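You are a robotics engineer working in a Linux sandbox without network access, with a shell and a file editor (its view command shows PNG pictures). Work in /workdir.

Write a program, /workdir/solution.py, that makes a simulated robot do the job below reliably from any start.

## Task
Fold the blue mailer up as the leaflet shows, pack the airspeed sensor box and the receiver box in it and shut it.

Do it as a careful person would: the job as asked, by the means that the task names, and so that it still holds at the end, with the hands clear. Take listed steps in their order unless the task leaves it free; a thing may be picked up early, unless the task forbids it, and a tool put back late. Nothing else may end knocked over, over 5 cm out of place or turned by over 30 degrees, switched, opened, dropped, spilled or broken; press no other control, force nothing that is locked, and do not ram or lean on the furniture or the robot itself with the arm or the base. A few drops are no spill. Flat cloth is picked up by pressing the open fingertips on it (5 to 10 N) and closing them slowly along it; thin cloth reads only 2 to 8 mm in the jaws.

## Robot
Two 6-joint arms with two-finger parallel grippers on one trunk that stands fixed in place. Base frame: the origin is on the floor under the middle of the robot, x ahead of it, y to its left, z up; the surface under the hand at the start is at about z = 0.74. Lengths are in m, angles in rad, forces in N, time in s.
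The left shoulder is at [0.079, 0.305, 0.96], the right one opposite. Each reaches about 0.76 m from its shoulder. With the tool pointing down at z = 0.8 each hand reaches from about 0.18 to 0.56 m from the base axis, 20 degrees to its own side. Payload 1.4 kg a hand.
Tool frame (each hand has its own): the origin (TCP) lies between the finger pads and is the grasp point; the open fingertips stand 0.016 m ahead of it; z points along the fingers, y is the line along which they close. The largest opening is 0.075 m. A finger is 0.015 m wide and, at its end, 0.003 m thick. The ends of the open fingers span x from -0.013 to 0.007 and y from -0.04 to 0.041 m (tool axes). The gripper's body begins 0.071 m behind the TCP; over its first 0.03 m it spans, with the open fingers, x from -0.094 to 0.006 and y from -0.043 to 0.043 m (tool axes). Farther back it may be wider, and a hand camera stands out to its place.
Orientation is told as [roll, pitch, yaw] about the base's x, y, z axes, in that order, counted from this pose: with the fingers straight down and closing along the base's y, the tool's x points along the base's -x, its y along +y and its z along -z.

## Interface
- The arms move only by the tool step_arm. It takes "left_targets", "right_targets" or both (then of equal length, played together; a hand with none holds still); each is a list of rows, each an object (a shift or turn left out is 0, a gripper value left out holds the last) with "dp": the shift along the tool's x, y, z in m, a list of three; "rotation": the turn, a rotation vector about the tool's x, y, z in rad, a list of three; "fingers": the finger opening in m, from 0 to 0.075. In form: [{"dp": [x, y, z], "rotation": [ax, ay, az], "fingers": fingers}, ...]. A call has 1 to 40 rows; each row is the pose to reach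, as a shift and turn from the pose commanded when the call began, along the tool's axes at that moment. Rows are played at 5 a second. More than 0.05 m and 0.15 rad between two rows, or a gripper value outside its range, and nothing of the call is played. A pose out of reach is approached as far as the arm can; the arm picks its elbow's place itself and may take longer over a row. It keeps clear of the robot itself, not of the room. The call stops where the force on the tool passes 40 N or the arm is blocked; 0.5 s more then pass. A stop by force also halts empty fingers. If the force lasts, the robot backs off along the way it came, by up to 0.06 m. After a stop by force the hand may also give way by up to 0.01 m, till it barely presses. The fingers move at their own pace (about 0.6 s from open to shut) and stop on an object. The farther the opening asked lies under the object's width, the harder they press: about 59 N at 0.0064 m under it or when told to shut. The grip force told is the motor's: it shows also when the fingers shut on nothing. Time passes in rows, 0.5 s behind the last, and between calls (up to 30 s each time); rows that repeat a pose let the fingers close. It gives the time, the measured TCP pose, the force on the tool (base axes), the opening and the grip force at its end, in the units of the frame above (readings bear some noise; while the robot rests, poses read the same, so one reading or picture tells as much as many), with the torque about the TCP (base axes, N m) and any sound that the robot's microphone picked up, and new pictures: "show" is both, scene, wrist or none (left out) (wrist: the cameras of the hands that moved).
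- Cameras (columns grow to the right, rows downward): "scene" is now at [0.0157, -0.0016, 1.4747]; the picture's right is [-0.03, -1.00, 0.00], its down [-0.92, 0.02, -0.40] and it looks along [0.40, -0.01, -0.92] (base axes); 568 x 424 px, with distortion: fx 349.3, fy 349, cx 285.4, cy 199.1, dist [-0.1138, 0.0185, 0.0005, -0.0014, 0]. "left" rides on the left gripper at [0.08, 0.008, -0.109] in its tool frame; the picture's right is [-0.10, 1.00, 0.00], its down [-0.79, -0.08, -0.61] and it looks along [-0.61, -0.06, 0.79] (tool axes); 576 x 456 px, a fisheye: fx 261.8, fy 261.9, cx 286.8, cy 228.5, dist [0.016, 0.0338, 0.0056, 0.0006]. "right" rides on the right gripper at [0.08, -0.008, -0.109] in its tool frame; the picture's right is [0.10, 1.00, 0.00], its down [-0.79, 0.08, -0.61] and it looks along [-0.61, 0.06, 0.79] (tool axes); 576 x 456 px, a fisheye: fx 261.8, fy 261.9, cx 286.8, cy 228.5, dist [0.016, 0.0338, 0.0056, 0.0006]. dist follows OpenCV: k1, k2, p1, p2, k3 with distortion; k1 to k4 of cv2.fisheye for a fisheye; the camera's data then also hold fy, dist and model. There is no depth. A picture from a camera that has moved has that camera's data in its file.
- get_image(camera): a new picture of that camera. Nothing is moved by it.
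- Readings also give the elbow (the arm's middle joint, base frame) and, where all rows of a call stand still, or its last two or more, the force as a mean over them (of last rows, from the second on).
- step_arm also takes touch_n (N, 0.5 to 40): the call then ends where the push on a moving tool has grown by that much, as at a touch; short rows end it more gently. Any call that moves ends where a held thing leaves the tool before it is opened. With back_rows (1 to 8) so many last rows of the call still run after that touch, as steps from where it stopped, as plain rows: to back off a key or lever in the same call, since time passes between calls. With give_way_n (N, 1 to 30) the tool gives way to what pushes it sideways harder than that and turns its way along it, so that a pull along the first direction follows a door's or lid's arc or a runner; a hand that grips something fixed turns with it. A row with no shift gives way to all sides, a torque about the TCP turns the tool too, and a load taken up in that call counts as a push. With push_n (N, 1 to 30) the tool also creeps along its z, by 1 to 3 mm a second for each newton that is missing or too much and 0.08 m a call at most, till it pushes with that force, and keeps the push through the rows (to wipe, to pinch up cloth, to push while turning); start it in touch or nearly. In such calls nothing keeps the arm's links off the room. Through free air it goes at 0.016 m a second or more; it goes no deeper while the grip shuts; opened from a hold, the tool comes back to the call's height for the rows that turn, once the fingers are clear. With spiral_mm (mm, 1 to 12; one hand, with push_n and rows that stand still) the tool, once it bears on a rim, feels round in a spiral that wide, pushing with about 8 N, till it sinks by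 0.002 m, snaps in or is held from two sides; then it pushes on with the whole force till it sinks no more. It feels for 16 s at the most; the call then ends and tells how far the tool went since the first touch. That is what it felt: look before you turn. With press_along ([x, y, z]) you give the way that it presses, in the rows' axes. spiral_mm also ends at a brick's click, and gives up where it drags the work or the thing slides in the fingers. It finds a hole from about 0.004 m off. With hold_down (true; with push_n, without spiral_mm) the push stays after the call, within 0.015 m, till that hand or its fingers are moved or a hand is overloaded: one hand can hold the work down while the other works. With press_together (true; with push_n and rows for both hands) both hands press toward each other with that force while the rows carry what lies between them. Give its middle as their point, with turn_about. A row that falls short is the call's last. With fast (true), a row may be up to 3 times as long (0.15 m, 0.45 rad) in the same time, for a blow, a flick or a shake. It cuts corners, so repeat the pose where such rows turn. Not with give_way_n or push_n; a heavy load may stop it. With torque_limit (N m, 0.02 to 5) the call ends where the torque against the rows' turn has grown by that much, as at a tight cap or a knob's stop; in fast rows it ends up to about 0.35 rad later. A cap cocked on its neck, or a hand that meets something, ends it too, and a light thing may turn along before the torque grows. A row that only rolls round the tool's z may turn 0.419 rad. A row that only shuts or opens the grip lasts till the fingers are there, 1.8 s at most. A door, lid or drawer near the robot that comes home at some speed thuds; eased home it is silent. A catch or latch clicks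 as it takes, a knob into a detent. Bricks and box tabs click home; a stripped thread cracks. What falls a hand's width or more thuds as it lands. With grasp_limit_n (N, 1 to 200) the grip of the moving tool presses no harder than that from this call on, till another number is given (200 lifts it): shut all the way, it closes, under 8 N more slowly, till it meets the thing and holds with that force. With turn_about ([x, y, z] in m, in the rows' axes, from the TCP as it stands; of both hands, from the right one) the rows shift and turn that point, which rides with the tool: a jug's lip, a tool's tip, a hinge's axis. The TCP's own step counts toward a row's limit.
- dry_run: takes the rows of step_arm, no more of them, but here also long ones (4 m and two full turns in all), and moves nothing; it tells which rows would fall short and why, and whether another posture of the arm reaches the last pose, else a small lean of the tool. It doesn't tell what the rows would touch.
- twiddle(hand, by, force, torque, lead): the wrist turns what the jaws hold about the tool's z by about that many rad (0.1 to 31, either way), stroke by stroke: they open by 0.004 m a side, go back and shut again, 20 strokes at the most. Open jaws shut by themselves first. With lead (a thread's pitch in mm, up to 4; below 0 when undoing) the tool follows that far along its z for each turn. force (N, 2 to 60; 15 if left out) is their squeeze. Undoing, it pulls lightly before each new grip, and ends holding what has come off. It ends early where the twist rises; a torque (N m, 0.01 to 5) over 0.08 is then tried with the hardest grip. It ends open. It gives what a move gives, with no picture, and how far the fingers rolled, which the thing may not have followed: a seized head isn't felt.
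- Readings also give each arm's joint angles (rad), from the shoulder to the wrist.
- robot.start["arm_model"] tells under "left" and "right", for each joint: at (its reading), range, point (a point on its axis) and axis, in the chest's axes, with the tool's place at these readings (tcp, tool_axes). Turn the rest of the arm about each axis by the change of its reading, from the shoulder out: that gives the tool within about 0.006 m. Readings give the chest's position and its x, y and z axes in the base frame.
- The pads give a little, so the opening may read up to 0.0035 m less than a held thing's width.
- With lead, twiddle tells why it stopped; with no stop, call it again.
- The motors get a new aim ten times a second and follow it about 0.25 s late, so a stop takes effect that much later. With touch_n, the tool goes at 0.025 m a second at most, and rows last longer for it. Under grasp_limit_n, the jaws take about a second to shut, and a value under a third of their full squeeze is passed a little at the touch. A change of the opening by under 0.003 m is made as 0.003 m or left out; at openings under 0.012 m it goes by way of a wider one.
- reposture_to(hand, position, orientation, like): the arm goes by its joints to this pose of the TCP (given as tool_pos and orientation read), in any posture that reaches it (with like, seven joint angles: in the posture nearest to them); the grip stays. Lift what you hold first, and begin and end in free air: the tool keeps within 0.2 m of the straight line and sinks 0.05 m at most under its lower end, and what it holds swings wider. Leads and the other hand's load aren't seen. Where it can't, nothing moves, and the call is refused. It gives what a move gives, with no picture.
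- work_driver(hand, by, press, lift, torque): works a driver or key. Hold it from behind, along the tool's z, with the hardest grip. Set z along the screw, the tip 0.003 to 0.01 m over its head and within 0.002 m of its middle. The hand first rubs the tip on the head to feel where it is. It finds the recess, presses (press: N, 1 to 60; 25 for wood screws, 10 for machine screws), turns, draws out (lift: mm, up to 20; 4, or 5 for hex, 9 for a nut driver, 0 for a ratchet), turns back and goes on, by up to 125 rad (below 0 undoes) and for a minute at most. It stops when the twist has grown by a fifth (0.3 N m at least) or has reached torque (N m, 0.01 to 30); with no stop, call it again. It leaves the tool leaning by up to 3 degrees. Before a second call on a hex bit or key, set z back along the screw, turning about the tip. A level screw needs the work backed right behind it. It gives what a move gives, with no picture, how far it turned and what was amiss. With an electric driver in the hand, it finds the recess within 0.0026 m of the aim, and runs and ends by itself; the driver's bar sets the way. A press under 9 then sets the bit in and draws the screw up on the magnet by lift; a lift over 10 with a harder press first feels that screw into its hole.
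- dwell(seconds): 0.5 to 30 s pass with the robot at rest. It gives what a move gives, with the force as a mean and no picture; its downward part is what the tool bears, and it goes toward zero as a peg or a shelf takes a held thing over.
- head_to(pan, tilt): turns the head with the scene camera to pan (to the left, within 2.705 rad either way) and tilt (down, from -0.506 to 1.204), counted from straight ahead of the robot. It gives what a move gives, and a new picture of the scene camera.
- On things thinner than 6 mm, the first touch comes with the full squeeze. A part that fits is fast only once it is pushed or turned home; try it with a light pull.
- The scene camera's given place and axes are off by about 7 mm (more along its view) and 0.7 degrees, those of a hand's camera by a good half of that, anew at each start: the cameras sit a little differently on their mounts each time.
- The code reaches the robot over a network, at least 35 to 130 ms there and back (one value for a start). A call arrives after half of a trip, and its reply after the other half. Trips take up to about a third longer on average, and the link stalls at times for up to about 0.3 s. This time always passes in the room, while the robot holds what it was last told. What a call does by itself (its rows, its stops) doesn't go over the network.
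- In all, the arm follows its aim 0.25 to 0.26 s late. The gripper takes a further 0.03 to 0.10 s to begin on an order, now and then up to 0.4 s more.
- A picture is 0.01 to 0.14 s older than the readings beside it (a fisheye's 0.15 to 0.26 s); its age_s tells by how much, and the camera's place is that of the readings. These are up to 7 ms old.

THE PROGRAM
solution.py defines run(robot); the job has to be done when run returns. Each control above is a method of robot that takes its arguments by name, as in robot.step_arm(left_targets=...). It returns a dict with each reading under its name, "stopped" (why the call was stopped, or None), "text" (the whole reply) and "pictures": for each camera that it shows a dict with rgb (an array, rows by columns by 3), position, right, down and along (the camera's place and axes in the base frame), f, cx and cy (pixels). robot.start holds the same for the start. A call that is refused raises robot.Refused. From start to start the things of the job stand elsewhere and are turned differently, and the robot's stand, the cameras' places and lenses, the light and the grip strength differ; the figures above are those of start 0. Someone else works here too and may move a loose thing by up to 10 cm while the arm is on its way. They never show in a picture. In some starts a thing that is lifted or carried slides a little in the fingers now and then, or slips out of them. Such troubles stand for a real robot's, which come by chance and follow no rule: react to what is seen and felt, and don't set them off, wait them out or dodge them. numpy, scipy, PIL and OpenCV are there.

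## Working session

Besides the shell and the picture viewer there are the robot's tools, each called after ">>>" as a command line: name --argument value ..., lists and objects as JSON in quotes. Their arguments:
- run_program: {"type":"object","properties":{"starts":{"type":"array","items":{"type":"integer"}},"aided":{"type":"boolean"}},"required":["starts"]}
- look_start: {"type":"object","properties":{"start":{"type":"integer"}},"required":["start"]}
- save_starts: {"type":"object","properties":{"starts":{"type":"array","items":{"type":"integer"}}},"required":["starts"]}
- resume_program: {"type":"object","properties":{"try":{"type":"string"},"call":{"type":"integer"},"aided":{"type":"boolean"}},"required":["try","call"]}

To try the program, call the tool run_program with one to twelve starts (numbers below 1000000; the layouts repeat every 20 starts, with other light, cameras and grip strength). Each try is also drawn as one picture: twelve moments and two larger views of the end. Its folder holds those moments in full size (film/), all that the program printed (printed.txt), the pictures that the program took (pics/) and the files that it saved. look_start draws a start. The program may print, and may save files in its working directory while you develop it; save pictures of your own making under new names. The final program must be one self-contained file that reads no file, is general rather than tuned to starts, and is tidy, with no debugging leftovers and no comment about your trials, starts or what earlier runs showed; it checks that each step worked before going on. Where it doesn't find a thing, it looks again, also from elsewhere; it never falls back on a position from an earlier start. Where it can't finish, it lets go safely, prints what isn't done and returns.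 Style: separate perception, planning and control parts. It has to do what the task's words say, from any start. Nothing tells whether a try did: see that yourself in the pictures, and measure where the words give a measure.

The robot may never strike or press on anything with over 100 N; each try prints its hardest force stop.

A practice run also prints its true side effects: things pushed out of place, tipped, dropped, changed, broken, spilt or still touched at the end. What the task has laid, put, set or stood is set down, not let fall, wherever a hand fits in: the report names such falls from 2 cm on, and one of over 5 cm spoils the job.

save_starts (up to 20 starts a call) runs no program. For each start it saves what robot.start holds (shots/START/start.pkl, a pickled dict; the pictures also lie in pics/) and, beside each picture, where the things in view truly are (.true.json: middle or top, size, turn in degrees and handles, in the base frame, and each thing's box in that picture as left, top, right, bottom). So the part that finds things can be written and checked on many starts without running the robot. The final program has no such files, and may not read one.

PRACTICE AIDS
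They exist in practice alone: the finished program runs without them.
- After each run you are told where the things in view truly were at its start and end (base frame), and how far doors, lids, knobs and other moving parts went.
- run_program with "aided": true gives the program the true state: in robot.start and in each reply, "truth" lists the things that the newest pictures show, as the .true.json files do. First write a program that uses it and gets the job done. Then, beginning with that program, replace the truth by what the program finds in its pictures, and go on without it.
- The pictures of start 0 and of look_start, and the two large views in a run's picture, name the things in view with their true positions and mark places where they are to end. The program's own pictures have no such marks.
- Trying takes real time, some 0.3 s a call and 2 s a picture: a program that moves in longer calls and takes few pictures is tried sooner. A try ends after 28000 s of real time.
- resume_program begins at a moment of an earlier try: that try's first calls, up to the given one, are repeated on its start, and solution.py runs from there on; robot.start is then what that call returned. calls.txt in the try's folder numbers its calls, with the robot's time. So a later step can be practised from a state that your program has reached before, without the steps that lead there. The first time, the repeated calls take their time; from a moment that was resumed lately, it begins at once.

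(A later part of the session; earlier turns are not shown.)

```bash
cd /workdir; cat src/p3_vision.py
```

```text
# ----------------------------------------------------------------------------------------
# Perception
# ----------------------------------------------------------------------------------------

JOINT_PLAY = vec(0.1, 0.12, 0.15, 0.3, 0.3, 0.3)      # scatter of the true joints from view to view
ERROR_SPREAD = vec(0.7, 0.7, 0.7, 3.5, 3.5, 3.5, 3, 3, 3, 0.4, 0.4, 0.4)
MOUNT_SPREAD = vec(3, 3, 3, 0.4, 0.4, 0.4)
TIP_MARK = vec(5.5, 1.5, 12.5)                         # the corner of a fingertip that the camera sees


class View:
    """One picture of a hand camera, with the arms as they stood."""

    def __init__(self, arms, hand, picture):
        self.arm, self.picture = arms[hand], picture
        self.joints, self.opening, self.play = self.arm.joints, self.arm.opening, np.zeros(6)
        axes = nearest_turn(np.transpose([picture["right"], picture["down"], picture["along"]]))
        self.on_tool = inv(self.arm.reading) @ frame(axes, 1000 * np.array(picture["position"]) - TABLE_HEIGHT * Z)
        self.stance = [(arm, arm.joints, arm.opening) for arm in arms.arm.values()]
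        red, green, blue = np.moveaxis(cv2.GaussianBlur(picture["rgb"].astype(np.float32), (0, 0), 0.7), 2, 0)
        self.contrast = blue - red
        self.blueness = (blue - red) / (blue + red + 10)
        self.yellowness = (green - blue) / (green + blue + 10)
        self.redness = (red - green) / (red + green + 10)
        self.brightness = (red + green + blue) / 3
        self.locate()
        self.mask_robot()

    def locate(self):
        """Places the camera by the arm's calibration."""
        arm = self.arm
        tool, points, axes = arm.chain.forward(self.joints + self.play)
        tips = TIP_MARK * [1, 0, 1]
        self.camera = tool @ hinge_frame(tips, arm.errors[9:], 1) @ self.on_tool @ frame(turn(arm.mount[3:]), arm.mount[:3])
        self.camera[2, 3] += arm.sag
        self.eye = self.camera[:3, 3]
        self.joint_twists = np.array([twist(point, axis) for point, axis in zip(points, axes)])
        zeroed, points, axes = arm.chain.forward(ZEROED_JOINTS)
        drifts = [slide(np.radians(np.cross(axis, zeroed[:3, 3] - point))) for point, axis in zip(points, axes)]
        self.error_twists = np.vstack([self.joint_twists - drifts, [slide(axis) for axis in (X, Y, Z)],
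                                       [twist(apply(tool, tips), axis) for axis in tool[:3, :3].T]])

    def project(self, points):
        x, y, z = np.moveaxis((points - self.eye) @ self.camera[:3, :3], -1, 0)
        radius = np.hypot(x, y) + 1e-9
        angle = np.minimum(np.arctan2(radius, z), 1.7)
        lens = self.picture
        scale = angle * np.polyval([*lens["dist"][3::-1], 1], angle ** 2) / radius
        return np.stack([lens["f"] * x * scale + lens["cx"], lens["fy"] * y * scale + lens["cy"]], -1)

    def mask_robot(self):
        """Marks the pixels that show neither the robot nor the lens's dark rim."""
        usable = np.zeros(self.brightness.shape, np.uint8)
        cv2.circle(usable, (int(self.picture["cx"]), int(self.picture["cy"])), 295, 1, -1)
        for arm, joints, opening in self.stance:
            tool = arm.chain.forward(joints)[0]
            if tool[2, 3] > 100 and norm(tool[:3, 3] - self.eye) > 400:    # behind all that is looked at
                continue
            parts = hand_parts(opening) + ([] if arm is self.arm else [CAMERA_BODY])
            for part in parts:
                cloud = np.vstack([part] + [(part + np.roll(part, k, 0)) / 2 for k in range(1, 5)])
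                cloud = apply(tool, cloud)
                cloud = cloud[(cloud - self.eye) @ self.camera[:3, 2] > 0]
                if len(cloud) > 2:
                    cv2.fillConvexPoly(usable, cv2.convexHull(np.int32(self.project(cloud))), 0)
        self.usable = cv2.erode(usable, np.ones((7, 7), np.uint8), borderValue=0).astype(np.float32)
        self.evidence = {}

    def share(self, colour):
        """For each pixel, from 0 to 1, whether it has that colour."""
        def ramp(values, low, high):
            return np.clip((values - low) / (high - low), 0, 1)

        if colour == "blue":
            return ramp(self.blueness, 0.1, 0.2)
        hue = self.yellowness - 2.2 * self.redness
        table_hue = np.median(np.r_[hue[(self.blueness < -0.2) & (hue < -0.04)], -0.125])
        yellow = ramp(hue - table_hue, 0.07, 0.11) * ramp(self.yellowness, 0.12, 0.17)
        if colour == "yellow":
            return yellow
        if colour == "brown":
            return ramp(-self.blueness, 0.14, 0.22) * (1 - yellow)
        table = np.median(np.r_[self.blueness[self.blueness < -0.2], -0.3])
        return ramp(-np.abs(self.blueness - table - 0.28), -0.085, -0.055) * ramp(self.brightness, 35, 60)

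    def agreement(self, colour, polygons):
        """Pixels of that colour under the polygons, less the others there."""
        if colour not in self.evidence:
            self.evidence[colour] = cv2.resize((2 * self.share(colour) - 1) * self.usable, None, fx=0.5, fy=0.5,
                                               interpolation=cv2.INTER_AREA)
        cover = np.zeros(self.evidence[colour].shape, np.uint8)
        for polygon in polygons:
            cv2.fillPoly(cover, [np.int32(8 * polygon - 4)], 1, shift=4)
        return float((cover * self.evidence[colour]).sum())

    def sample(self, image, pixels):
        return map_coordinates(image, [pixels[..., 1], pixels[..., 0]], order=1)

    def expected_edges(self, mailer):
        """The points of the panels' edges that should show, their ways across and along the edge, their
        panels, and whether more blue lies beyond them, so that only the shade changes."""
        middle, outward, normal = mailer.edges()
        inside = self.sample(self.usable, self.project(middle)) > 0.99
        middle, outward, normal, owners, cut = (each[inside] for each in (middle, outward, normal, BLANK.owners, BLANK.cut))
        distance = norm(self.eye - middle, axis=1)
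        sight, pixel = (self.eye - middle) / distance[:, None], distance / self.picture["f"]
        facing = (normal * sight).sum(1)
        face = normal * np.sign(facing)[:, None]
        along = np.cross(face, outward)
        across = np.cross(along, sight)
        across /= norm(across, axis=1, keepdims=True) + 1e-9
        points = middle + CARD / 2 * np.where(cut[:, None], face, across)
        frames = np.array(list(mailer.frames.values()))
        before, _ = BLANK.first_met(frames, self.eye, points - 2 * pixel[:, None] * across)
        beyond, neighbour = BLANK.first_met(frames, self.eye, points + 3 * pixel[:, None] * across)
        free = (before > 1 - (3 + 3 / np.abs(facing).clip(0.2)) / distance) & (np.abs(facing) > 0.12)
        free &= beyond > 1 - np.where(cut, 4, 12) / distance
        shaded = np.isfinite(beyond) & ~(cut & (CARD * (outward * sight).sum(1) > 0.8 * pixel))
        stands_out = (np.abs((frames[neighbour, :3, 2] * normal).sum(1)) < 0.87) & (beyond > 1 + 2 / distance)
        keep = free & (~shaded | stands_out)
        points = np.where((shaded & ~cut)[:, None], middle, points)
        return [each[keep] for each in (points, across, along, owners, shaded)]

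    def find_edges(self, mailer, reach):
        """For each expected edge point: how many pixels beyond it the nearest real edge lies (NaN for none),
        how it moves with a twist of its panel, that panel, and whether it is a mere change of shade."""
        points, across, along, owners, shaded = self.expected_edges(mailer)
        pixels = self.project(points)
        slope = np.stack([self.project(points + 0.1 * axis) - pixels for axis in (X, Y, Z)], -1) / 0.1
        tangent = np.einsum("nij,nj->ni", slope, along)
        tangent /= norm(tangent, axis=1, keepdims=True) + 1e-9
        normal = tangent[:, ::-1] * [1, -1]
        normal *= np.sign(np.einsum("ni,nij,nj->n", normal, slope, across))[:, None]
        steps = np.arange(-reach - 3.0, reach + 3.5)
        lines = pixels[:, None] + steps[:, None] * normal[:, None]
        contrast = np.mean([self.sample(self.contrast, lines + way * tangent[:, None]) for way in (-1.5, 0, 1.5)], 0)
        blue, usable = self.sample(self.blueness, lines), self.sample(self.usable, lines)
        fall = contrast[:, :-2] - contrast[:, 2:]
        fall = np.where(shaded[:, None], np.abs(fall), fall)
        before, here, after = fall[:, 1:-3], fall[:, 2:-2], fall[:, 3:-1]
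        inner, outer = blue[:, 1:-5], np.minimum(blue[:, 4:-2], blue[:, 5:-1])
        stronger = np.maximum(contrast[:, 1:-5], contrast[:, 5:-1])
        clear = np.where(shaded[:, None], here > 0.13 * stronger + 1.5, outer < 0.55 * inner)
        found = (here >= before) & (here > after) & (inner > 0.15) & clear & (usable[:, 6:] > 0.99)
        where = np.where(found, steps[3:-3] + 0.5 * (after - before) / np.maximum(2 * here - before - after, 1e-6), np.inf)
        offsets = where[np.arange(len(where)), np.abs(where).argmin(1)] if len(where) else np.zeros(0)
        gradient = np.einsum("ni,nij->nj", normal, slope)
        return np.where(np.isfinite(offsets), offsets, np.nan), np.hstack([np.cross(points, gradient), gradient]), owners, shaded


def climb(score, values, steps, rounds=4):
    """Pattern search for the highest score, halving the steps from round to round."""
    values, best = np.array(values, float), score(values)
    for scale in 0.5 ** np.arange(rounds):
        for _ in range(12):
            before = best
            for step in np.diag(steps) * scale:
                for trial in (values + step, values - step):
                    if (result := score(trial)) > best:
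                        values, best = trial, result
                        break
            if best == before:
                break
    return values, best


def largest_patch(mask):
    count, labels, stats, _ = cv2.connectedComponentsWithStats(mask.astype(np.uint8))
    if count < 2:
        raise Trouble("nothing is to be seen where it is looked for")
    return labels == 1 + stats[1:, cv2.CC_STAT_AREA].argmax()


def mailer_agreement(views, mailer):
    faces = mailer.faces()
    points, splits = np.vstack(faces), np.cumsum([len(face) for face in faces])[:-1]
    return sum(view.agreement("blue", np.split(view.project(points), splits)) for view in views)


def fit_edges(views, mailer, spreads, reaches, calibrate=False, lift=0.01):
    """Fits the mailer's place, the creases named in `spreads` and, if asked, the arms' calibration.

    Returns the mailer and the share of its expected edges that was seen.
    """
    creases, first = list(spreads), mailer
    arms = list(dict.fromkeys(view.arm for view in views)) if calibrate else []
    spread = np.concatenate([[50, 50, 20, 1.5 * lift, lift, lift], list(spreads.values())] + [ERROR_SPREAD for _ in arms]
                            + [JOINT_PLAY for _ in views])
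    arm_start = 6 + len(creases)
    view_start = arm_start + 12 * len(arms)
    values = np.concatenate([np.zeros(arm_start)] + [arm.errors for arm in arms]
                            + [view.play for view in views])
    for reach in reaches:
        frames = mailer.frames
        middle, axes = mailer.pose[:3, 3], mailer.pose[:3, :3].T
        place_twists = np.array([slide(X), slide(Y), twist(middle, Z), slide(Z), twist(middle, axes[0]), twist(middle, axes[1])])
        rows, offsets, trust = [], [], []
        for number, view in enumerate(views):
            found, wrench, owners, shaded = view.find_edges(mailer, reach)
            jacobian = np.zeros((len(found), len(values)))
            jacobian[:, :6] = wrench @ place_twists.T
            for column, name in enumerate(creases, 6):
                hinge = twist(apply(frames[name], PANELS[name].pivot), frames[name][:3, :3] @ PANELS[name].axis)
                jacobian[:, column] = wrench @ hinge * np.isin(owners, [PANEL_NUMBER[n] for n in carried_by(name)])
            if calibrate:
                column = arm_start + 12 * arms.index(view.arm)
                jacobian[:, column:column + 12] = -wrench @ view.error_twists.T
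            jacobian[:, view_start + 6 * number:][:, :6] = -wrench @ view.joint_twists.T
            rows.append(jacobian)
            offsets.append(found)
            trust.append(np.where(shaded, 0.3, 1))
        offsets = np.concatenate(offsets)
        seen = ~np.isnan(offsets)
        jacobian, offsets, trust = np.vstack(rows)[seen], offsets[seen], np.concatenate(trust)[seen]
        scale, step = max(reach / 4, 0.7), np.zeros(len(values))
        for _ in range(5):
            weight = trust / (1 + ((offsets - jacobian @ step) / scale) ** 2) / (3 * scale) ** 2
            information = (jacobian.T * weight) @ jacobian + np.diag(spread ** -2.0)
            step = np.linalg.solve(information, (jacobian.T * weight) @ offsets - values / spread ** 2)
        values += step
        mailer = Mailer(first.place + values[:3], {**first.angles, **{
            name: first[name] + change for name, change in zip(creases, values[6:])}}, first.lift + values[3:6])
        for arm, part in zip(arms, values[arm_start:view_start].reshape(-1, 12)):
            arm.calibrate(part)
        for view, play in zip(views, values[view_start:].reshape(-1, 6)):
            view.play = play.copy()
            view.locate()
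    return mailer, (np.abs(offsets - jacobian @ step) < 1.5).sum() / max(len(seen), 1)


def fit_mount(views):
    """Finds how one camera sits on its hand, from its open fingertips before changing backgrounds."""
    view, arm = views[0], views[0].arm
    image = np.median([each.brightness + np.abs(each.contrast) for each in views], 0)
    marks = apply(arm.chain.forward(view.joints)[0],
                  [(TIP_MARK + view.opening / 2 * Y) * [1, sign, 1] for sign in (1, -1)])
    seen = []
    for corner in np.int32(view.project(marks)) - 30:
        patch = cv2.resize(image[corner[1]:, corner[0]:][:60, :60], None, fx=4, fy=4)
        dark = patch < (np.percentile(patch, 3) + np.median(patch[:160])) / 2
        seen.append(corner + (np.argwhere(largest_patch(dark))[:480, ::-1].mean(0) - 1.5) / 4)

    def misfit(mount):
        arm.mount = mount
        view.locate()
        return np.r_[(view.project(marks) - seen).ravel() / 0.4, mount / MOUNT_SPREAD]

    result = least_squares(misfit, np.zeros(6))
    arm.mount = result.x if result.cost < 20 else np.zeros(6)
    for each in views:
        each.locate()
    return result.cost < 20


class TableMap:
    """A grid over the table in reach, onto which views are laid."""
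    STEP = 4.0
    CORNER = vec(100, -480)

    def __init__(self):
        self.cells = np.dstack(np.meshgrid(np.arange(100, 760, self.STEP), np.arange(-480, 480, self.STEP), indexing="ij"))

    def votes(self, views, colours, height, mailer=None):
        """For each cell, the share of the views that show one of the colours at that height over it.

        A view has no vote where the robot or the mailer is in the way.
        """
        points = np.dstack([self.cells, np.full(self.cells.shape[:2], height)])
        total, count = 0, 0.02
        for view in views:
            pixels = view.project(points)
            weight = view.sample(view.usable, pixels) * ((view.eye[2] - height) / norm(view.eye - points, axis=2)) ** 2
            if mailer:
                along, _ = BLANK.first_met(np.array(list(mailer.frames.values())), view.eye, points.reshape(-1, 3))
                weight *= along.reshape(weight.shape) > 1
            total += weight * view.sample(np.minimum(sum(view.share(colour) for colour in colours), 1), pixels)
            count += weight
        return total / count

    def around(self, place, radius):
        return norm(self.cells - place[:2], axis=2) < radius

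    def cover(self, outlines, margin=0):
        """The cells under the convex hulls of some point sets, and up to a margin around them."""
        mask = np.zeros(self.cells.shape[:2], np.uint8)
        for outline in outlines:
            corners = (np.asarray(outline)[:, :2] - self.CORNER) / self.STEP
            cv2.fillConvexPoly(mask, cv2.convexHull(np.int32(16 * corners[:, ::-1])), 1, shift=4)
        return self.STEP * cv2.distanceTransform(1 - mask, cv2.DIST_L2, 5) <= margin


TABLE = TableMap()


def find_blank(views):
    """Finds the flat blank and, from its edges in all the views, calibrates both arms."""
    middle = TABLE.cells[largest_patch(TABLE.votes(views, ["blue"], CARD) > 0.6)].mean(0)
    guesses = [vec(*(middle - 55 * np.array(cos_sin(yaw))), yaw) for yaw in range(-180, 180, 15)]
    guess = max(guesses, key=lambda place: mailer_agreement(views[:6], Mailer(place)))
    place, _ = climb(lambda place: mailer_agreement(views, Mailer(place)), guess, [16, 16, 6], rounds=2)
    mailer, _ = fit_edges(views, Mailer(place), {}, (40, 30, 20, 14, 10, 6), calibrate=True)
    for view in views:
        view.mask_robot()
    return fit_edges(views, mailer, {}, (8, 5, 3, 3), calibrate=True)


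def likeness(views, mailer):
    """How well the views bear the mailer out, by its edges and its colour."""
    edges = 0
    for view in views:
        offsets, _, _, shaded = view.find_edges(mailer, 3)
        edges += (np.nan_to_num(1 - (offsets / 4) ** 2) - np.where(shaded, 0.3, 0.45)).sum()
    return edges + mailer_agreement(views, mailer) / 25


def follow_mailer(views, mailer, ranges, lift):
    """Finds the mailer again near its last place, with the named creases anywhere in their ranges."""
    spreads = {name: min((high - low) / 3, 15) for name, (low, high) in ranges.items()}
    for _ in range(3):
        angles = mailer.angles
        place, _ = climb(lambda place: mailer_agreement(views, Mailer(place, angles)), mailer.place, [24, 24, 8])
        fits = [fit_edges(views, Mailer(start, angles), spreads, (10, 6, 4), lift=lift)[0] for start in (mailer.place, place)]
        mailer = fitted = max(fits, key=lambda each: likeness(views, each))
        for name in sorted(ranges, key=PANEL_NUMBER.get):
            others = [mailer.folded({name: angle}) for angle in np.arange(*ranges[name], 4.0) if abs(angle - mailer[name]) > 5]
            mailer = max([mailer] + others, key=lambda each: likeness(views, each) + 3 * len(views) * (each is mailer))
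        if mailer is fitted:
            break
    return fit_edges(views, mailer, spreads, (4, 3), lift=lift)


def search_mailer(views, mailer, ranges, lift):
    """The same for a mailer that may be far from its last place."""
    shapes = [mailer] + [mailer.folded({name: angle}) for name in ("back", "lid") if name in ranges
                         for angle in np.linspace(*ranges[name], 4)]
    guesses = [Mailer(mailer.place + (x, y, yaw), shape.angles) for shape in shapes
               for x in range(-120, 121, 40) for y in range(-120, 121, 40) for yaw in (-45, -20, 0, 20, 45)]
    guesses.sort(key=lambda guess: -mailer_agreement(views, guess))
    return max((follow_mailer(views, guess, ranges, lift) for guess in guesses[:3]), key=lambda fit: likeness(views, fit[0]))


def has_left(views, item):
    """Whether bare table shows where a box was."""
    grid = np.dstack(np.meshgrid(*[np.linspace(-0.4, 0.4, 9) * size for size in item.size[:2]], item.size[2])).reshape(-1, 3)
    points, box, table = apply(flat_frame(*item.place), grid), 0, 0
    for view in views:
        pixels = view.project(points)
        box += view.sample(view.share(item.colour) * view.usable, pixels).sum()
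        table += view.sample(view.share("brown") * view.usable, pixels).sum()
    return table > 10 + 0.15 * box


def find_item(views, item, area=True, mailer=None, least=0.5):
    """The place of a box on the table whose middle is in an area."""
    votes = TABLE.votes(views, [item.colour], item.size[2], mailer).astype(np.float32)
    grid = np.dstack(np.meshgrid(*[TABLE.STEP * np.arange(-16, 17)] * 2, indexing="ij"))
    matches = []
    for yaw in range(0, 180, 10):
        local = grid @ turn(yaw * Z)[:2, :2]
        beyond = np.dstack([local, -local]) - np.tile(item.size[:2], 2) / 2
        outside = beyond.max(2)
        bands = [(beyond.argmax(2) == side) & (outside > 6) & (outside < 20) for side in range(4)]
        top, *sides = (cv2.filter2D(votes, -1, np.float32(area / area.sum())) for area in [outside < 0] + bands)
        match = (top - (np.mean(sides, 0) + np.max(sides, 0)) / 2) * area
        matches.append((match.max(), *TABLE.cells.reshape(-1, 2)[match.argmax()], yaw))
    quality, *guess = max(matches)
    if quality < least:
        raise Trouble(f"the {item.name} is not to be seen")

    def agreement(place):
        corners = item.corners(place)
        return sum(view.agreement(item.colour, [cv2.convexHull(np.float32(view.project(corners)))]) for view in views)

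    return climb(agreement, guess, [4, 4, 6])[0]


def find_packed(views, item, mailer):
    """The place of what shows of a box in the mailer, or None."""
    inside = TABLE.cover([apply(mailer.pose, block(5 - WALL_X, WALL_X - 5, 12 - SIDE_Y, SIDE_Y - 12, 0, 0))])
    seen = inside & (TABLE.votes(views, [item.colour], CARD + item.size[2], mailer) > 0.5)
    if mailer["front"] < 60 or seen.sum() * TABLE.STEP ** 2 < 0.35 * item.size[0] * item.size[1]:
        return None
    return np.r_[TABLE.cells[seen].mean(0), mailer.place[2]]


def find_clear_table(views, mailer, items):
    """The cells of the table that bear nothing, or just the mailer or a box."""
    bare = TABLE.votes(views, ["brown", "blue"], 0) > 0.5
    bare |= TABLE.cover(mailer.faces(), 6) | TABLE.cover([item.corners(item.place) for item in items], 22)
    return largest_patch(cv2.morphologyEx(bare.astype(np.uint8), cv2.MORPH_OPEN, np.ones((9, 9), np.uint8)))
```

```bash
cd /workdir; cat src/p4_arms.py
```

```text
# ----------------------------------------------------------------------------------------
# Control
# ----------------------------------------------------------------------------------------

DRIVEN_JOINTS = [0, 1, 3, 4, 5, 6]
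JOINT_STIFFNESS = vec(80, 80, 80, 12, 12, 10) * 1000 * np.pi / 180   # N mm per degree
JOINT_LAG = vec(0.12, 0.25, 0.25, 0.2, 0.18, 0.16)                   # by which friction holds a joint back
MOST_LEAD = 140.0, 23.5                                              # of command over tool, lest it count as blocked
READY_JOINTS = vec(15, 25, 100, 35, 80, 0)
ZEROED_JOINTS = vec(0, 53, 134, -6, 75, 1)                           # where the tool's read position is best
FINGER_END = 16.0
CAMERA = vec(80, 0, -109)
TRUNK_X = 200.0                                                      # a camera nearer than this may meet the trunk


class Chain:
    """Kinematics of one arm in the table frame."""

    def __init__(self, start, hand):
        model = start["arm_model"][hand]
        chest = frame(nearest_turn(np.transpose(start["chest axes"])),
                      1000 * np.array(start["chest position"]) - TABLE_HEIGHT * Z)
        self.reference = np.degrees(model["at"])[DRIVEN_JOINTS]
        self.points = apply(chest, 1000 * np.array(model["point"])[DRIVEN_JOINTS])
        axes = np.array(model["axis"])[DRIVEN_JOINTS] @ chest[:3, :3].T
        self.axes = axes / norm(axes, axis=1, keepdims=True)
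        self.tool = chest @ frame(nearest_turn(np.transpose(model["tool_axes"])),
                                  1000 * np.array(model["tcp"]))
        self.low, self.high = np.degrees(model["range"])[DRIVEN_JOINTS].T

    def corrected(self, offsets, shift):
        """The chain that gives the true tool frame from joint readings with these offsets."""
        drift = self.forward(ZEROED_JOINTS + offsets)[0] - self.forward(ZEROED_JOINTS)[0]
        move, chain = frame(origin=shift - drift[:3, 3]), copy(self)
        chain.reference, chain.points, chain.tool = self.reference - offsets, apply(move, self.points), move @ self.tool
        return chain

    def forward(self, joints):
        """The tool frame, and a point and the direction of each joint axis."""
        link, points, axes = np.eye(4), [], []
        for point, axis, angle in zip(self.points, self.axes, joints - self.reference):
            points.append(apply(link, point))
            axes.append(link[:3, :3] @ axis)
            link = link @ hinge_frame(point, axis, angle)
        return link @ self.tool, np.array(points), np.array(axes)

    def inverse(self, tool, joints, at=(0, 0, 0), margin=0.0):
        """Joints for a tool frame. Near a joint limit the tool leans so that its point `at` stays.

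        Also returns how far that point misses and by how much the tool leans.
        """
        low, high = self.low + margin, self.high - margin
        low[2] += 4 * max(margin, 0)    # a nearly straight elbow is erratic
        goal, weight = apply(tool, at), vec(1, 1, 1, 0.35, 0.35, 0.35)
        for _ in range(60):
            now, points, axes = self.forward(joints)
            point = apply(now, at)
            error = np.r_[goal - point, turn_vector(tool[:3, :3] @ now[:3, :3].T)]
            jacobian = np.vstack([np.radians(np.cross(axes, point - points)).T, axes.T])
            free = np.ones(6, bool)
            while True:
                moving = jacobian * weight[:, None] * free
                step = np.linalg.solve(moving.T @ moving + 1e-5 * np.eye(6), moving.T @ (error * weight))
                stuck = ((joints <= low) & (step < 0)) | ((joints >= high) & (step > 0))
                if not stuck.any():
                    break
                free &= ~stuck
            step *= 15 / max(np.abs(step).max(), 15)
            before, joints = joints, np.clip(joints + step, low, high)
            if np.abs(joints - before).max() < 1e-3:
                break
        return joints, norm(error[:3]), norm(error[3:])


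@dataclass
class Aim:
    """The tool's point `at` is to be at `point` and to exert `force` there."""
    point: np.ndarray
    attitude: np.ndarray
    opening: float = 0.0
    force: np.ndarray = field(default_factory=lambda: np.zeros(3))
    at: np.ndarray = field(default_factory=lambda: FINGER_END * Z)

    @property
    def tool(self):
        return frame(self.attitude, self.point - self.attitude @ self.at)

    def moved(self, transform):
        rotation = transform[:3, :3]
        return Aim(apply(transform, self.point), rotation @ self.attitude, self.opening,
                   rotation @ self.force, self.at)

    def for_hand(self, hand):
        flip = vec(1, SIGN[hand], 1)
        return Aim(self.point * flip, self.attitude * flip * flip[:, None], self.opening,
                   self.force * flip, self.at * flip)

    def pushing(self, *force):
        return replace(self, force=vec(*force))

    def opened(self, opening):
        return replace(self, opening=opening)

    def shifted(self, *shift):
        """The same pose elsewhere, in free air."""
        return replace(self, point=self.point + shift, force=np.zeros(3))

    def landing(self):
        """Aims that come down gently on this one."""
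        return [self.shifted(0, 0, height) for height in (20, 9, 5, 1)] + [self]

    def backed(self, distance):
        return self.shifted(*(-distance * self.attitude[:, 2]))

    def steps_to(self, goal, stride):
        """Evenly spaced aims from here to the goal."""
        start = apply(self.tool, goal.at)
        swing = turn_vector(self.attitude.T @ goal.attitude)
        count = 1 + int(max(norm(goal.point - start) / stride, norm(swing) / max(0.21 * stride, 2),
                            norm((goal.tool - self.tool)[:3, 3]) / 35, norm(goal.force - self.force) / 3))
        return [Aim(start + t * (goal.point - start), self.attitude @ turn(t * swing),
                    self.opening + t * (goal.opening - self.opening),
                    self.force + t * (goal.force - self.force), goal.at)
                for t in np.arange(1, count + 1) / count]


def attitude(yaw=0, roll=0, pitch=0):
    """Yaw swings the camera from the robot's side outward, roll leans the hand outward
    (at yaw 90 away from the robot) and pitch lowers the camera."""
    return turn(-yaw * Z) @ turn(-roll * X) @ turn(-pitch * Y) @ FINGERS_DOWN


def aim(x, y, z, yaw=0, roll=0, pitch=0, opening=0.0):
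    return Aim(vec(x, y, z), attitude(yaw, roll, pitch), opening)


@dataclass
class Row:
    """An aim, the joints for it and the way they last turned, and the frame to command."""
    aim: Aim
    joints: np.ndarray
    heading: np.ndarray
    command: np.ndarray

    def split_to(self, row):
        """The next row, with more before it if it is too far for one."""
        step = inv(self.command) @ row.command
        shift, swing = step[:3, 3], turn_vector(step[:3, :3])
        count = 1 + int(max(norm(shift) / 48, norm(swing) / 8.4))
        return [replace(row, command=self.command @ frame(turn(t * swing), t * shift))
                for t in np.arange(1, count + 1) / count]


class Arm:
    """What is known of one arm: its last command, its readings and their errors."""

    def __init__(self, start, hand):
        self.hand, self.read_chain = hand, Chain(start, hand)
        self.mount = np.zeros(6)          # shift and turn of the camera on its mount
        self.sag = 0.0                    # how much lower the fingers are felt to be than the camera tells
        self.calibrate(np.zeros(12))
        self.note(start)
        self.anchor(self.opening)
        self.adrift = False               # whether the robot's command may differ from the last row

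    def calibrate(self, errors):
        """Errors: of the six joint readings, of the arm's place and of the camera's turn about the fingertips."""
        self.errors = errors.copy()
        self.chain = self.read_chain.corrected(errors[:6], errors[6:9] - self.sag * Z)

    def note(self, reply):
        hand = self.hand
        self.reading = frame(Rotation.from_euler("xyz", reply[hand + "_orientation"]).as_matrix() @ FINGERS_DOWN,
                             1000 * np.array(reply[hand + "_tool_pos"]) - TABLE_HEIGHT * Z)
        rough = np.degrees(reply[hand + "_joint angles"])[DRIVEN_JOINTS]
        self.joints = self.read_chain.inverse(self.reading, rough, margin=-3)[0]
        self.opening = 1000 * reply[hand + "_gripper_width"]

    def anchor(self, opening):
        """Takes the place where the arm is for the one that it was told."""
        tool = self.tool
        here = Aim(apply(tool, FINGER_END * Z), tool[:3, :3], opening)
        self.last, self.adrift = Row(here, self.joints, np.zeros(6), self.reading), True

    def skip_to(self, goal):
        """Takes an aim for the last one, for the robot to find its own way there."""
        joints = self.chain.inverse(goal.tool, READY_JOINTS, goal.at, margin=6)[0]
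        self.last, self.adrift = Row(goal, joints, np.zeros(6), self.read_chain.forward(joints)[0]), True

    def restate(self):
        """Brings the last aim in line with a new calibration."""
        tool = self.chain.forward(self.last.joints)[0]
        self.last.aim = replace(self.aim, point=apply(tool, self.aim.at), attitude=tool[:3, :3])

    @property
    def tool(self):
        return self.chain.forward(self.joints)[0]

    @property
    def aim(self):
        return self.last.aim

    @property
    def miss(self):
        return apply(self.tool, self.aim.at) - self.aim.point

    @property
    def softness(self):
        """By how many mm the aimed point gives way to each N."""
        tool, points, axes = self.chain.forward(self.joints)
        levers = np.cross(axes, apply(tool, self.aim.at) - points)
        return levers.T * np.radians(1 / JOINT_STIFFNESS) @ levers + 0.8 * np.eye(3)

    def reaches(self, goal, lean=3):
        _, miss, leaning = self.chain.inverse(goal.tool, READY_JOINTS, goal.at, margin=6)
        return miss < 2 and leaning < lean and apply(goal.tool, CAMERA)[0] > TRUNK_X

    def plan(self, aims, stride):
        """Rows that take the soft joints through the aims, against their friction and the forces."""
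        rows = [self.last]
        for goal in aims:
            for step in rows[-1].aim.steps_to(goal, stride):
                joints, miss, lean = self.chain.inverse(step.tool, rows[-1].joints, step.at, margin=6)
                if miss > 5 or lean > 25:
                    raise Trouble(f"a place is out of the {self.hand} arm's reach")
                tool, points, axes = self.chain.forward(joints)
                torque = np.cross(axes, apply(tool, step.at) - points) @ step.force
                heading = np.clip(rows[-1].heading + 2 * (joints - rows[-1].joints), -1, 1)
                lead = torque / JOINT_STIFFNESS
                lead /= max(1, norm(np.radians(lead) @ np.cross(axes, tool[:3, 3] - points)) / MOST_LEAD[0],
                            norm(lead @ axes) / MOST_LEAD[1])
                told = np.clip(joints + lead + heading * JOINT_LAG, self.chain.low + 1, self.chain.high - 1)
                rows += rows[-1].split_to(Row(step, joints, heading, self.read_chain.forward(told)[0]))
        return rows[1:]


class Arms:
    """Plays aims, given in the table frame, on both arms."""

    def __init__(self, robot):
        self.robot = robot
        self.arm = {hand: Arm(robot.start, hand) for hand in HANDS}
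        self.clicks = 0

    def __getitem__(self, hand):
        return self.arm[hand]

    def call(self, control, **options):
        try:
            reply = getattr(self.robot, control)(**options)
        except self.robot.Refused as refusal:
            raise Trouble(f"refused: {refusal}") from refusal
        if control != "get_image":
            for arm in self.arm.values():
                arm.note(reply)
        self.clicks += sum(line.count("click") for line in reply["text"].splitlines() if "heard" in line)
        return reply

    def picture(self, hand):
        return self.call("get_image", camera=hand)["pictures"][hand]

    def wait(self, seconds):
        self.call("dwell", seconds=seconds)

    def play(self, paths, stride=30, rest=1, holding=False, **options):
        """Moves each named hand through its aims and rests for some rows.

        Unless the hand is `holding` something, it goes on when a thing leaves its fingers.
        """
        plans = {hand: self[hand].plan(aims, stride) for hand, aims in paths.items()}
        count = max(map(len, plans.values())) + rest
        plans = {hand: plan + plan[-1:] * (count - len(plan)) for hand, plan in plans.items()}
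        while count:
            reply = self.send({hand: plan[:40] for hand, plan in plans.items()}, **options)
            done, stop = min(count, 40), reply["stopped"] or ("out of reach" in reply["text"] and "a row fell short")
            if stop:
                moving = list(plans)
                if reply["stopped"]:    # a stop takes the command off the resting hand, too
                    plans = {hand: plans.get(hand, [self[hand].last] * count) for hand in HANDS}
                for hand in plans:
                    self[hand].anchor(self[hand].opening if hand in moving and not holding else self[hand].aim.opening)
                if holding or "held thing" not in stop:
                    raise Trouble(stop)
                done = min(int(re.search(r"row (\d+)", stop).group(1)), done) - 1
                ways = {hand: self[hand].last.split_to(plan[done]) for hand, plan in plans.items()}
                longest = max(map(len, ways.values()))
                plans = {hand: way + way[-1:] * (longest - len(way)) + plans[hand][done + 1:]
                         for hand, way in ways.items()}
            else:
                plans = {hand: plan[done:] for hand, plan in plans.items()}
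            count = max(map(len, plans.values()))

    def track(self, hand, aims, limit, mask=np.eye(3), **options):
        """Goes from aim to aim, adding up to `limit` to their force as the hand is found to lag."""
        arm, extra = self[hand], np.zeros(3)
        for goal, part in zip(aims, np.broadcast_to(mask, (len(aims), 3, 3))):
            self.play({hand: [replace(goal, force=goal.force + part @ extra)]}, rest=0, **options)
            extra = part @ extra - 0.7 * np.linalg.pinv(part @ arm.softness @ part, 1e-3) @ arm.miss
            extra *= limit / max(norm(extra), limit)

    def send(self, plans, **options):
        for hand, plan in plans.items():
            origin = inv(self[hand].last.command)
            steps = [(origin @ row.command, row.aim.opening) for row in plan]
            options[hand + "_targets"] = [
                dict(dp=(step[:3, 3] / 1000).tolist(), rotation=np.radians(turn_vector(step[:3, :3])).tolist(),
                     fingers=float(np.clip(opening, 0, 75)) / 1000) for step, opening in steps]
        reply = self.call("step_arm", show="none", **options)
        for hand, plan in plans.items():
            self[hand].last = plan[-1]
        return reply

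    def resync(self, hand):
        """Tells the arm its last command outright; rows are relative and lose it at a stop."""
        command = self[hand].last.command
        self.call("reposture_to", hand=hand, position=((command[:3, 3] + TABLE_HEIGHT * Z) / 1000).tolist(),
                  orientation=Rotation.from_matrix(command[:3, :3] @ FINGERS_DOWN).as_euler("xyz").tolist(),
                  like=np.insert(np.radians(self[hand].last.joints), 2, 0).tolist())
        self[hand].adrift = False
```

```bash
cd /workdir; cat src/p5_plans.py
```

```text
# ----------------------------------------------------------------------------------------
# Planning: the use of the table
# ----------------------------------------------------------------------------------------

GRASP_PITCH, GRASP_HEIGHT = 27.0, 3.0
WORK_X, WING_YAW, GRIP_X = 409.0, 5.0, 188.0


def choose_places(clear):
    """Where the blank is to lie while its wing is picked up, and where it is to be folded."""
    x, y = TABLE.cells[:, 0, 0], TABLE.cells[0, :, 1]
    lane = y[largest_patch(clear[(x > 340) & (x < 470)].mean(0, keepdims=True) > 0.75)[0]]
    middle = min(lane.max() - 328, max(lane.min() + 290, 0))
    depth = x[clear[:, np.abs(y - middle - 20) < 90].mean(1) > 0.8]
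    ahead = min(max(depth.min() + 40, 268), depth.max() - 296)
    return vec(np.clip(ahead, 250, 290), middle, WING_YAW), vec(WORK_X, middle, 0)


def drag_zone(start, goal):
    """The cells that the flat blank passes over."""
    return TABLE.cover([face for t in np.linspace(-0.05, 1.15, 13)
                        for face in Mailer(start + t * (goal - start)).faces()], 10)


def flat_zone(place):
    """The cells that the flat blank and the hand at its wing need."""
    return TABLE.cover([apply(flat_frame(*place), block(*bounds, 0, 0))
                        for bounds in ((-130, 298, -152, 152), (140, 250, 0, 215), (-70, 70, -238, 238))])


def work_zone(place):
    """The cells that the mailer and the hands low beside it need while it is folded."""
    return TABLE.cover([apply(flat_frame(*place), block(*bounds, 0, 0))
                        for bounds in ((-150, 90, -238, 238), (-70, 60, -310, 310))])


def fetch_zone(place):
    """The cells where the hand that fetches a box would have little room beside the folded mailer."""
    return TABLE.cover([apply(flat_frame(*place), block(-300, 400, -205, 205, 0, 0))])


def grasp(hand, place, height):
    """The aim, in the table frame, that takes a box across its long sides."""
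    yaw = (-SIGN[hand] * place[2] + 88) % 180 - 88
    return aim(-3, 0, height, 0, 0, GRASP_PITCH).moved(flat_frame(*place[:2], -SIGN[hand] * yaw))


def room_to_grasp(hand, item, place):
    """How far the hand that takes a box stays from the side of a folded mailer at that place."""
    jaws = grasp(hand, item.place, GRASP_HEIGHT)
    x, y, _ = apply(inv(flat_frame(*place)) @ jaws.tool, np.vstack([*hand_parts(75), CAMERA_BODY])).T
    return min(SIGN[hand] * y[x > -WALL_X - 20], default=np.inf) - SIDE_Y


def choose_hand(arms, place, lean=12):
    """The nearer of the hands that can take a box there, or None."""
    hands = HANDS if place[1] > 0 else HANDS[::-1]
    return next((hand for hand in hands if arms[hand].reaches(grasp(hand, place, 3), lean)), None)


def choose_spot(arms, item, clear, zone):
    """The nearest place on the clear table and out of the zone that a box can be set down at."""
    hand, spots = choose_hand(arms, item.place), []
    for yaw in (0, -90 * SIGN.get(hand, 0)):
        def fitting(cells, margins):
            size = np.int32((item.size[:2] + margins) / TABLE.STEP) | 1
            return cv2.erode(cells.astype(np.uint8), np.ones(size[::-1] if yaw else size, np.uint8)) > 0

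        spots += [(norm(cell - item.place[:2]) + abs(yaw) / 3, *cell, yaw)
                  for cell in TABLE.cells[fitting(clear, (24, 36)) & fitting(~zone, (6, 6))]]
    for _, *spot in sorted(spots)[::5]:
        if hand and spot[0] > 230 and arms[hand].reaches(grasp(hand, spot, 3)):
            return np.array(spot)
    return None


# ----------------------------------------------------------------------------------------
# Planning: motions of the left hand in the mailer frame
# ----------------------------------------------------------------------------------------

SURVEY = [aim(*pose, opening=75) for pose in (
    (330, 170, 220, 0, 10, 15), (400, 190, 200, 45, 0, 25), (430, 150, 160, 90, 0, 25),
    (350, 115, 110, 90, -20, 30), (380, 130, 90, 20, 30, 10), (430, 140, 100, 10, 55, 10),
    (370, 130, 80, -15, 55, 10), (390, 110, 100, 0, 0, 27), (430, 220, 130, 0, 15, 0),
    (300, 230, 170, 20, 20, 25))]
LOOKOUT = aim(-70, 165, 140, 45, 10, 25, opening=75)
SIDE_LOOKOUT = aim(52, 190, 142, 0, 45, -2, opening=75)
BESIDE_EARS = aim(0, 190, 100, 20, 42, 10)
OTHER_LOOKOUTS = [aim(*pose, opening=75) for pose in (
    (-75, 110, 165, 15, 0, 15), (-20, 270, 170, 20, 10, 15), (70, 280, 150, 0, 10, 20), (-60, 250, 190, 60, 10, 25))]

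# Where one hand presses the mailer down while the other works.
HOLD_LID = aim(170, 50, CARD, 90, -12, 25).pushing(0, 0, -18)
HOLD_FLAT_FLOOR = aim(0, 50, CARD, 90, -8, 33).pushing(0, 0, -14)
HOLD_FRONT_WALL = aim(-84, 45, CARD, 90, -14, 25).pushing(0, 0, -14)
HOLD_SIDE_FLAP = aim(0, 185, CARD, 0, 15, 0).pushing(0, 0, -14)
HOLD_FLOOR_BACK = aim(18, 36, CARD, 90, -10, 34).pushing(0, 0, -24)
HOLD_FLOOR = aim(5, 46, CARD, 90, -10, 23).pushing(0, 0, -22)
OVER_FLOOR = aim(5, 42, 25, 90, -10, 34)
HOLD_FLOOR_FRONT = aim(-10, 35, CARD, 90, -8, 12).pushing(0, 0, -20)
HOLD_FRONT_EDGE = replace(aim(-WALL_X, 45, WALL_HEIGHT + CARD / 2, 0, 52, 16), at=vec(-2, 0, FINGER_END)).pushing(1.5, 0, -11.5)


def crease_force(angle, length, lever):
    """The push on a panel that holds its crease at that angle."""
    return 0.75 * length * np.radians(min(angle, 11 + 0.445 * (angle - 11))) / lever


def on_panel(name, angles, point, push, lean, at, opening=0.0):
    """An aim at a point of the flat blank, folded by the angles, pushing the way that its panel folds."""
    placed = panel_frames(angles)[name]
    return Aim(apply(placed, point), attitude(*lean), opening, push * placed[:3, 2], vec(*at))


def dragging(start, goal, flat):
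    """Aims in the table frame that press a fingertip on the mailer and take it from place to place."""
    count = 1 + int(max(abs(goal - start) / [25, 25, 10]))
    spot = (95, 75, CARD) if flat else (0, 180, CARD)
    points = [apply(flat_frame(*place), spot) for place in np.linspace(start, goal, count + 1)]
    way = (points[-1] - points[-2]) / (norm(points[-1] - points[-2]) + 0.5)
    points.append(points[-1] + (8 + 0.08 * norm(points[-1] - points[0])) * way)
    return [Aim(point, attitude(0, 12, np.interp(point[0], [320, 560], [0, 25])), force=4.8 * way - 6 * Z)
            for point in points]


@dataclass
class Pry:
    """Lifts a flat flap by its cut edge: the outer finger pushes it towards its crease and up."""
    x: float
    edge: float
    length: float
    top: float
    push: float
    opening: float
    last_roll: float

    def at(self, out, height, inward=0, up=0):
        roll = np.interp(-out, [4, 30], [5, self.last_roll])
        return Aim(vec(self.x, self.edge + out, height), attitude(0, roll, 0), self.opening,
                   vec(0, -inward, up), vec(0, self.opening / 2, FINGER_END))

    def hover(self):
        return self.at(12, 30)

    def touch(self):
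        return [self.at(*values) for values in (
            (12, 12), (9, 4), (8, 0, 0, -2), (8, 0, 0, -3), (0, 0, 4, -3), (0, 0, 6, -4),
            (0, 0, self.push, -4), (0, 0, self.push, -4))]

    def lift(self, out, height):
        """From where the finger has met the edge."""
        path = []
        for angle in np.linspace(0, self.top, 2 + int(np.radians(self.top) * self.length / 9))[1:]:
            cos, sin = cos_sin(angle)
            end = out + self.length * (cos - 1), height + self.length * sin
            path.append(self.at(*end, self.push * cos, 1.7 - 0.6 * self.push * sin))
        return path + [self.at(end[0] + 4, end[1]), self.at(16, end[1]), self.at(16, end[1] + 25)]


PRY_WING = Pry(x=186, edge=WING_END, length=54, top=38, push=8, opening=75, last_roll=5)
PRY_SIDE = Pry(x=-6, edge=INNER_END, length=62, top=62, push=10, opening=50, last_roll=24)


def on_wing(back, wing, y=109, z=CARD / 2, yaw=14, opening=0.0, finger=0.0, lid=0.0):
    """The jaws about the lid's wing; `finger` is the tool's y that is placed."""
    jaws = replace(aim(GRIP_X, y, z, yaw, 90, 0, opening), at=vec(0, finger, FINGER_END))
    return jaws.moved(panel_frames({"back": back, "lid": lid, "left wing": wing})["left wing"])


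def scooping_wing(y, z, down=0):
    return replace(on_wing(0, 43, yaw=0, opening=24, finger=12), point=vec(GRIP_X, y, z)).pushing(0, 0, -down)


def carrying_wing(grip, back, wing, push=1.0, down=0.0):
    """The back wall is turned by way of the lid and its wing, pinched at x = grip.

    What a push downward does to the wall is taken off the push sideways.
    """
    cos, sin = cos_sin(back)
    force = push * crease_force(back, 180, WALL_HEIGHT)
    top = on_panel("back", {"back": back}, (LID_X, 100, CARD / 2), force, (), Z)
    if down:
        top = top.pushing(-max(force + down * cos, 0) / sin, 0, -down)
    tool = frame(origin=(grip - GRIP_X) * vec(cos, 0, sin)) @ on_wing(back, wing).tool
    return replace(top, attitude=tool[:3, :3], at=apply(inv(tool), top.point))


def tilting(grip, front, back, wing):
    """The same with the front wall held on the table, so that the floor rises about it."""
    return carrying_wing(grip, back, wing, 0).moved(inv(panel_frames({"front": front})["front"]))


def at_front_edge(front, depth, gap=0):
    """Shut fingers against the front wall's edge, their end some depth under it."""
    force = 0 if gap else crease_force(front, 180, 63)
    edge = on_panel("front", {"front": front}, (-WALL_X - WALL_HEIGHT, 27, 0), force, (90, -22, 34), (3, 0, FINGER_END))
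    return replace(edge, point=edge.point - (gap + 1, 0, depth), force=edge.force + (0 if gap else X))


def on_front_wall(front, push=1.0, pitch=46):
    return on_panel("front", {"front": front}, (-WALL_X - 52, 26, -2), push * crease_force(front, 180, 52),
                    (90, -22, pitch), (3, 0, FINGER_END))


def astride_front_wall(front):
    """The jaws about the front wall, from above."""
    return on_panel("front", {"front": front}, (-WALL_X - 42, 20, CARD / 2), 0, (90, front - 90, 22), FINGER_END * Z)


def sweeping_side(angle, way):
    """The side of the fingertip that meets a panel that is swept over, by the panel's angle."""
    return -2.5 + way * np.interp(angle, [50, 120], [5.5, -5.5]), 0, FINGER_END


def on_ear(wall, wall_angle, ear, yaw, height, push=1.0, gap=0, roll=62):
    way = 1 if wall == "back" else -1
    return on_panel(f"left {wall} ear", {wall: wall_angle, f"left {wall} ear": ear},
                    (way * (WALL_X + height), EAR_Y + 41, -gap), push * crease_force(ear, 57, 41),
                    (yaw, roll, 5), sweeping_side(ear, way))


def folding_ear(wall, wall_angle):
    """Aims beside the flat ear, then round to well past square, and back out.

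    The finger pushes low and rises as it goes, so that the wall does not tip and ground the ear.
    """
    yaws = (-3, -3, -5, -8, -15, -24, -28, -30) if wall == "back" else (-5, -5, -5, -5, -5, -5, -5, -3)
    fold = [on_ear(wall, np.interp(ear, [90, 150], [wall_angle, 72]), ear, yaw, height, 1, 0 if ear else 20, roll)
            for ear, yaw, height, roll in zip((0, 15, 40, 65, 90, 112, 133, 157 if wall == "back" else 153), yaws,
                                              (11, 11, 13, 14, 15, 14, 13, 13), (48, 50, 55, 60, 62, 62, 62, 62))]
    yaw = -25 if wall == "back" else -8
    leave = [on_ear(wall, 74, 122, yaw, 10, roll=60), on_ear(wall, 74, 100, yaw, 8, 0.5, roll=58),
             aim(0, 125, 18, yaw, 58, 5), aim(0, 175, 30, -5, 50, 5)]
    return [fold[0].shifted(0, 40, 12), fold[0].shifted(0, 20, 2)] + fold, leave


def straightening(wall):
    """Aims that push a leaning wall past upright, from its end."""
    way, yaw = (1, 4) if wall == "back" else (-1, -8)
    before, pushed, after = (
        on_panel(wall, {wall: angle}, (way * (WALL_X + 34), 82, -gap), push, (yaw, 66, 5), sweeping_side(0, way))
        for angle, gap, push in ((69, 12, 0), (97, 0, 1), (80, 8, 0)))
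    return [before.shifted(0, 60, 20), before, pushed, after, after.shifted(0, 60, 20)]


SIDE_X = -20.0


def side_angles(outer, top, inner):
    return {"left outer": outer, "left top": top, "left inner": inner}


def scooping_side(y, z, down=0):
    return Aim(vec(0, y, z), attitude(0, np.interp(y, (214, 234), (52, 43)), 15), 0, -down * Z, vec(3, 2, FINGER_END))


def under_side(outer, top, inner):
    """The inner finger lifts the side flap by the back of its inner wall, opening as it goes."""
    x, roll, pitch, opening = (np.interp(outer, (20, 42, 64, 84), values) for values in (
        (0, 0.37 * SIDE_X, 0.73 * SIDE_X, SIDE_X), (52, 56, 58, 58), (15, 20, 22, 22), (0, 0, 30, 70)))
    return on_panel("left inner", side_angles(outer, top, inner), (x, INNER_Y + 42, -1),
                    0.7, (0, roll, pitch), (2, -opening / 2 - 1, FINGER_END), opening)


def round_side(outer, top, inner, height):
    """The inner finger rolls the inner wall over while the outer one backs the outer wall."""
    angles = side_angles(outer, top, inner)
    finger = on_panel("left inner", angles, (SIDE_X, INNER_Y + 42, -0.5), 0, (), Z)
    _, out, up = on_panel("left outer", angles, (0, SIDE_Y + height, 0), 0, (), Z).point - finger.point
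    opening = np.hypot(out, up)
    return Aim(finger.point, attitude(0, np.degrees(np.arctan2(-up, out)), 19), opening,
               vec(0, -1, -1 - (inner > 80)), vec(2, -opening / 2, FINGER_END))


def raising_side(outer):
    return [under_side(*angles) for angles in ((42, 8, 20), (64, 9, 22), (84, 10, 24)) if angles[0] > outer]


def rolling_side(bend):
    return [round_side(87, top, inner, height) for top, inner, height in (
        (16, 48, 44), (18, 72, 40), (18, 95, 36), (20, 115, 32), (22, 128, 30)) if top + inner > bend]


def astride_side(z, opening, y=90, down=0):
    return Aim(vec(SIDE_X, y, z), attitude(0, 0, 16), opening, -down * Z, vec(2, 0, FINGER_END))


def behind_wing(wing, push=1.0, gap=0, roll=65):
    """The fingertip behind the standing lid's wing; pushed back, the lid leans as far as it can."""
    yaw = np.interp(wing, (20, 45, 70, 92, 115, 135, 152), (0, -2, -7, -15, -24, -30, -34))
    lever, lid = np.interp(wing, (20, 70), (42, 35)), np.interp(wing, (80, 115), (-1, -5))
    return on_panel("left wing", {"back": 88.5, "lid": lid, "left wing": wing}, (184, WING_Y + lever, -gap),
                    push * max(crease_force(wing, 100, lever), 1.2), (yaw, roll, 5), sweeping_side(wing, 1))


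def folding_wing(wing):
    """Aims to the back of the wing, over the side wall that it rubs on, round to well past square, and back out."""
    start = behind_wing(wing, 0, gap=16, roll=55)
    rub, fold = ([behind_wing(angle) for angle in angles if angle > wing + 5]
                 for angles in ((20, 34, 46, 58, 70, 80), (92, 115, 135, 152, 167)))
    leave = [behind_wing(*values) for values in ((135, 0.5), (105, 0.2), (80, 0))]
    return [aim(10, 170, 140, 10, 55, 5), start.shifted(0, 28, 15), start], rub, fold, leave + [aim(-10, 150, 130, 0, 60, 5)]


def beside_mailer(x):
    return aim(min(x, 130), 250, 105, 0, 0, GRASP_PITCH)


def packing():
    """Aims that bring a box to the front wall, over it and between the wings, and the one that sets it down."""
    jaws = aim(3, 27, CARD + GRASP_HEIGHT + 4, 0, -7, GRASP_PITCH + 4)
    return jaws.shifted(-65, 150, 100), [jaws.shifted(-65, 0, 100), jaws.shifted(0, 0, 100)], jaws


TUCK_STOP = 116.0    # where the tuck flap meets the edges of the folded wings


def on_tuck(tuck, lid, opening=0.0, down=0):
    """The jaws about the tuck flap, from above its corner."""
    placed = panel_frames({"back": 89, "lid": lid, "tuck": tuck})["tuck"]
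    return Aim(apply(placed, (TUCK_X + 42, 48, CARD / 2)), placed[:3, :3] @ turn(90 * Y) @ attitude(90, 0, 52),
               opening, -down * Z, (FINGER_END - 8) * Z)


def against_tuck(lid, tuck, lever, push=0.0, drag=0.0, roll=0.0, gap=0):
    """The near fingertip of the open jaws on the tuck flap, pushing on it and dragging towards its end."""
    placed = panel_frames({"back": 89, "lid": lid, "tuck": tuck})["tuck"]
    return Aim(apply(placed, (TUCK_X + lever, 10, -gap)), attitude(90, roll, 32), 64,
               placed[:3, :3] @ vec(drag, 0, push), vec(2, -32, FINGER_END))


def astride_lid(lid, lever, down):
    """The fingertips on the lid and on the tuck flap, which lies on the wings, both as far from their crease."""
    near = against_tuck(lid, TUCK_STOP, lever).point
    ahead, _, up = on_lid(lid, 0, 0, lever=lever).point - near
    opening = np.hypot(ahead, up) + 1
    return Aim(near, attitude(90, np.degrees(np.arctan2(-up, ahead)), 32), opening, -down * Z, vec(2, -opening / 2, FINGER_END))


def on_lid(lid, roll, opening, down=0, gap=0, lever=43):
    """The far fingertip on the lid."""
    point = apply(panel_frames({"back": 89, "lid": lid})["lid"], (TUCK_X - lever, 10, -gap))
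    return Aim(point, attitude(90, roll, 32), opening, -down * Z, vec(2, opening / 2, FINGER_END))


PRESS_LID = [on_lid(88, 10, 60, 3), on_lid(90, 10, 60, 6)]


def bending_tuck(first_lid, first_tuck):
    """Aims to the tuck flap, and aims that bend it till it lies on the wings.

    The lid is let lean forward early, lest the finger slide towards the crease.
    """
    start = against_tuck(first_lid, first_tuck, 50, roll=-6 - first_lid / 2, gap=10)
    bend = [against_tuck(max(lid, first_lid + lid / 3), tuck, *values) for lid, tuck, *values in (
        (19, 50, 50, 0.7, -0.4, -3), (23, 62, 50, 1.2, -0.7, 0), (25, 80, 49, 1.8, -0.7, 3),
        (25, 98, 48, 2.2, -0.3, 5), (25, TUCK_STOP, 46, 3, 0.2, 5)) if tuck > first_tuck + 6]
    lean = against_tuck(max(11, first_lid + 5), first_tuck + 2, 50, 0.35, -0.2, -5)
    return [aim(-50, 90, 245, 90, -20, 35, 64), start.shifted(-10, 10, 20), start], [lean] + bend


def shutting(first_lid):
    """Aims that take the fold between the fingers, lead the tuck flap in behind the front wall and press the lid home."""
    lid = max(26, first_lid + 10)
    take = [astride_lid(lid, 44, 2).pushing(ahead, 0, -2) for ahead in (1.5, 1, 0.5)]
    lead = [astride_lid(*values) for values in ((45, 42.5, 2), (57, 41, 2), (69, 39.5, 2)) if values[0] > lid + 5]
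    press = [on_lid(*values) for values in (
        (71, -25, 46, 2), (74, -10, 52, 2), (80, 5, 56, 2))]
    return take + lead + press + PRESS_LID
```

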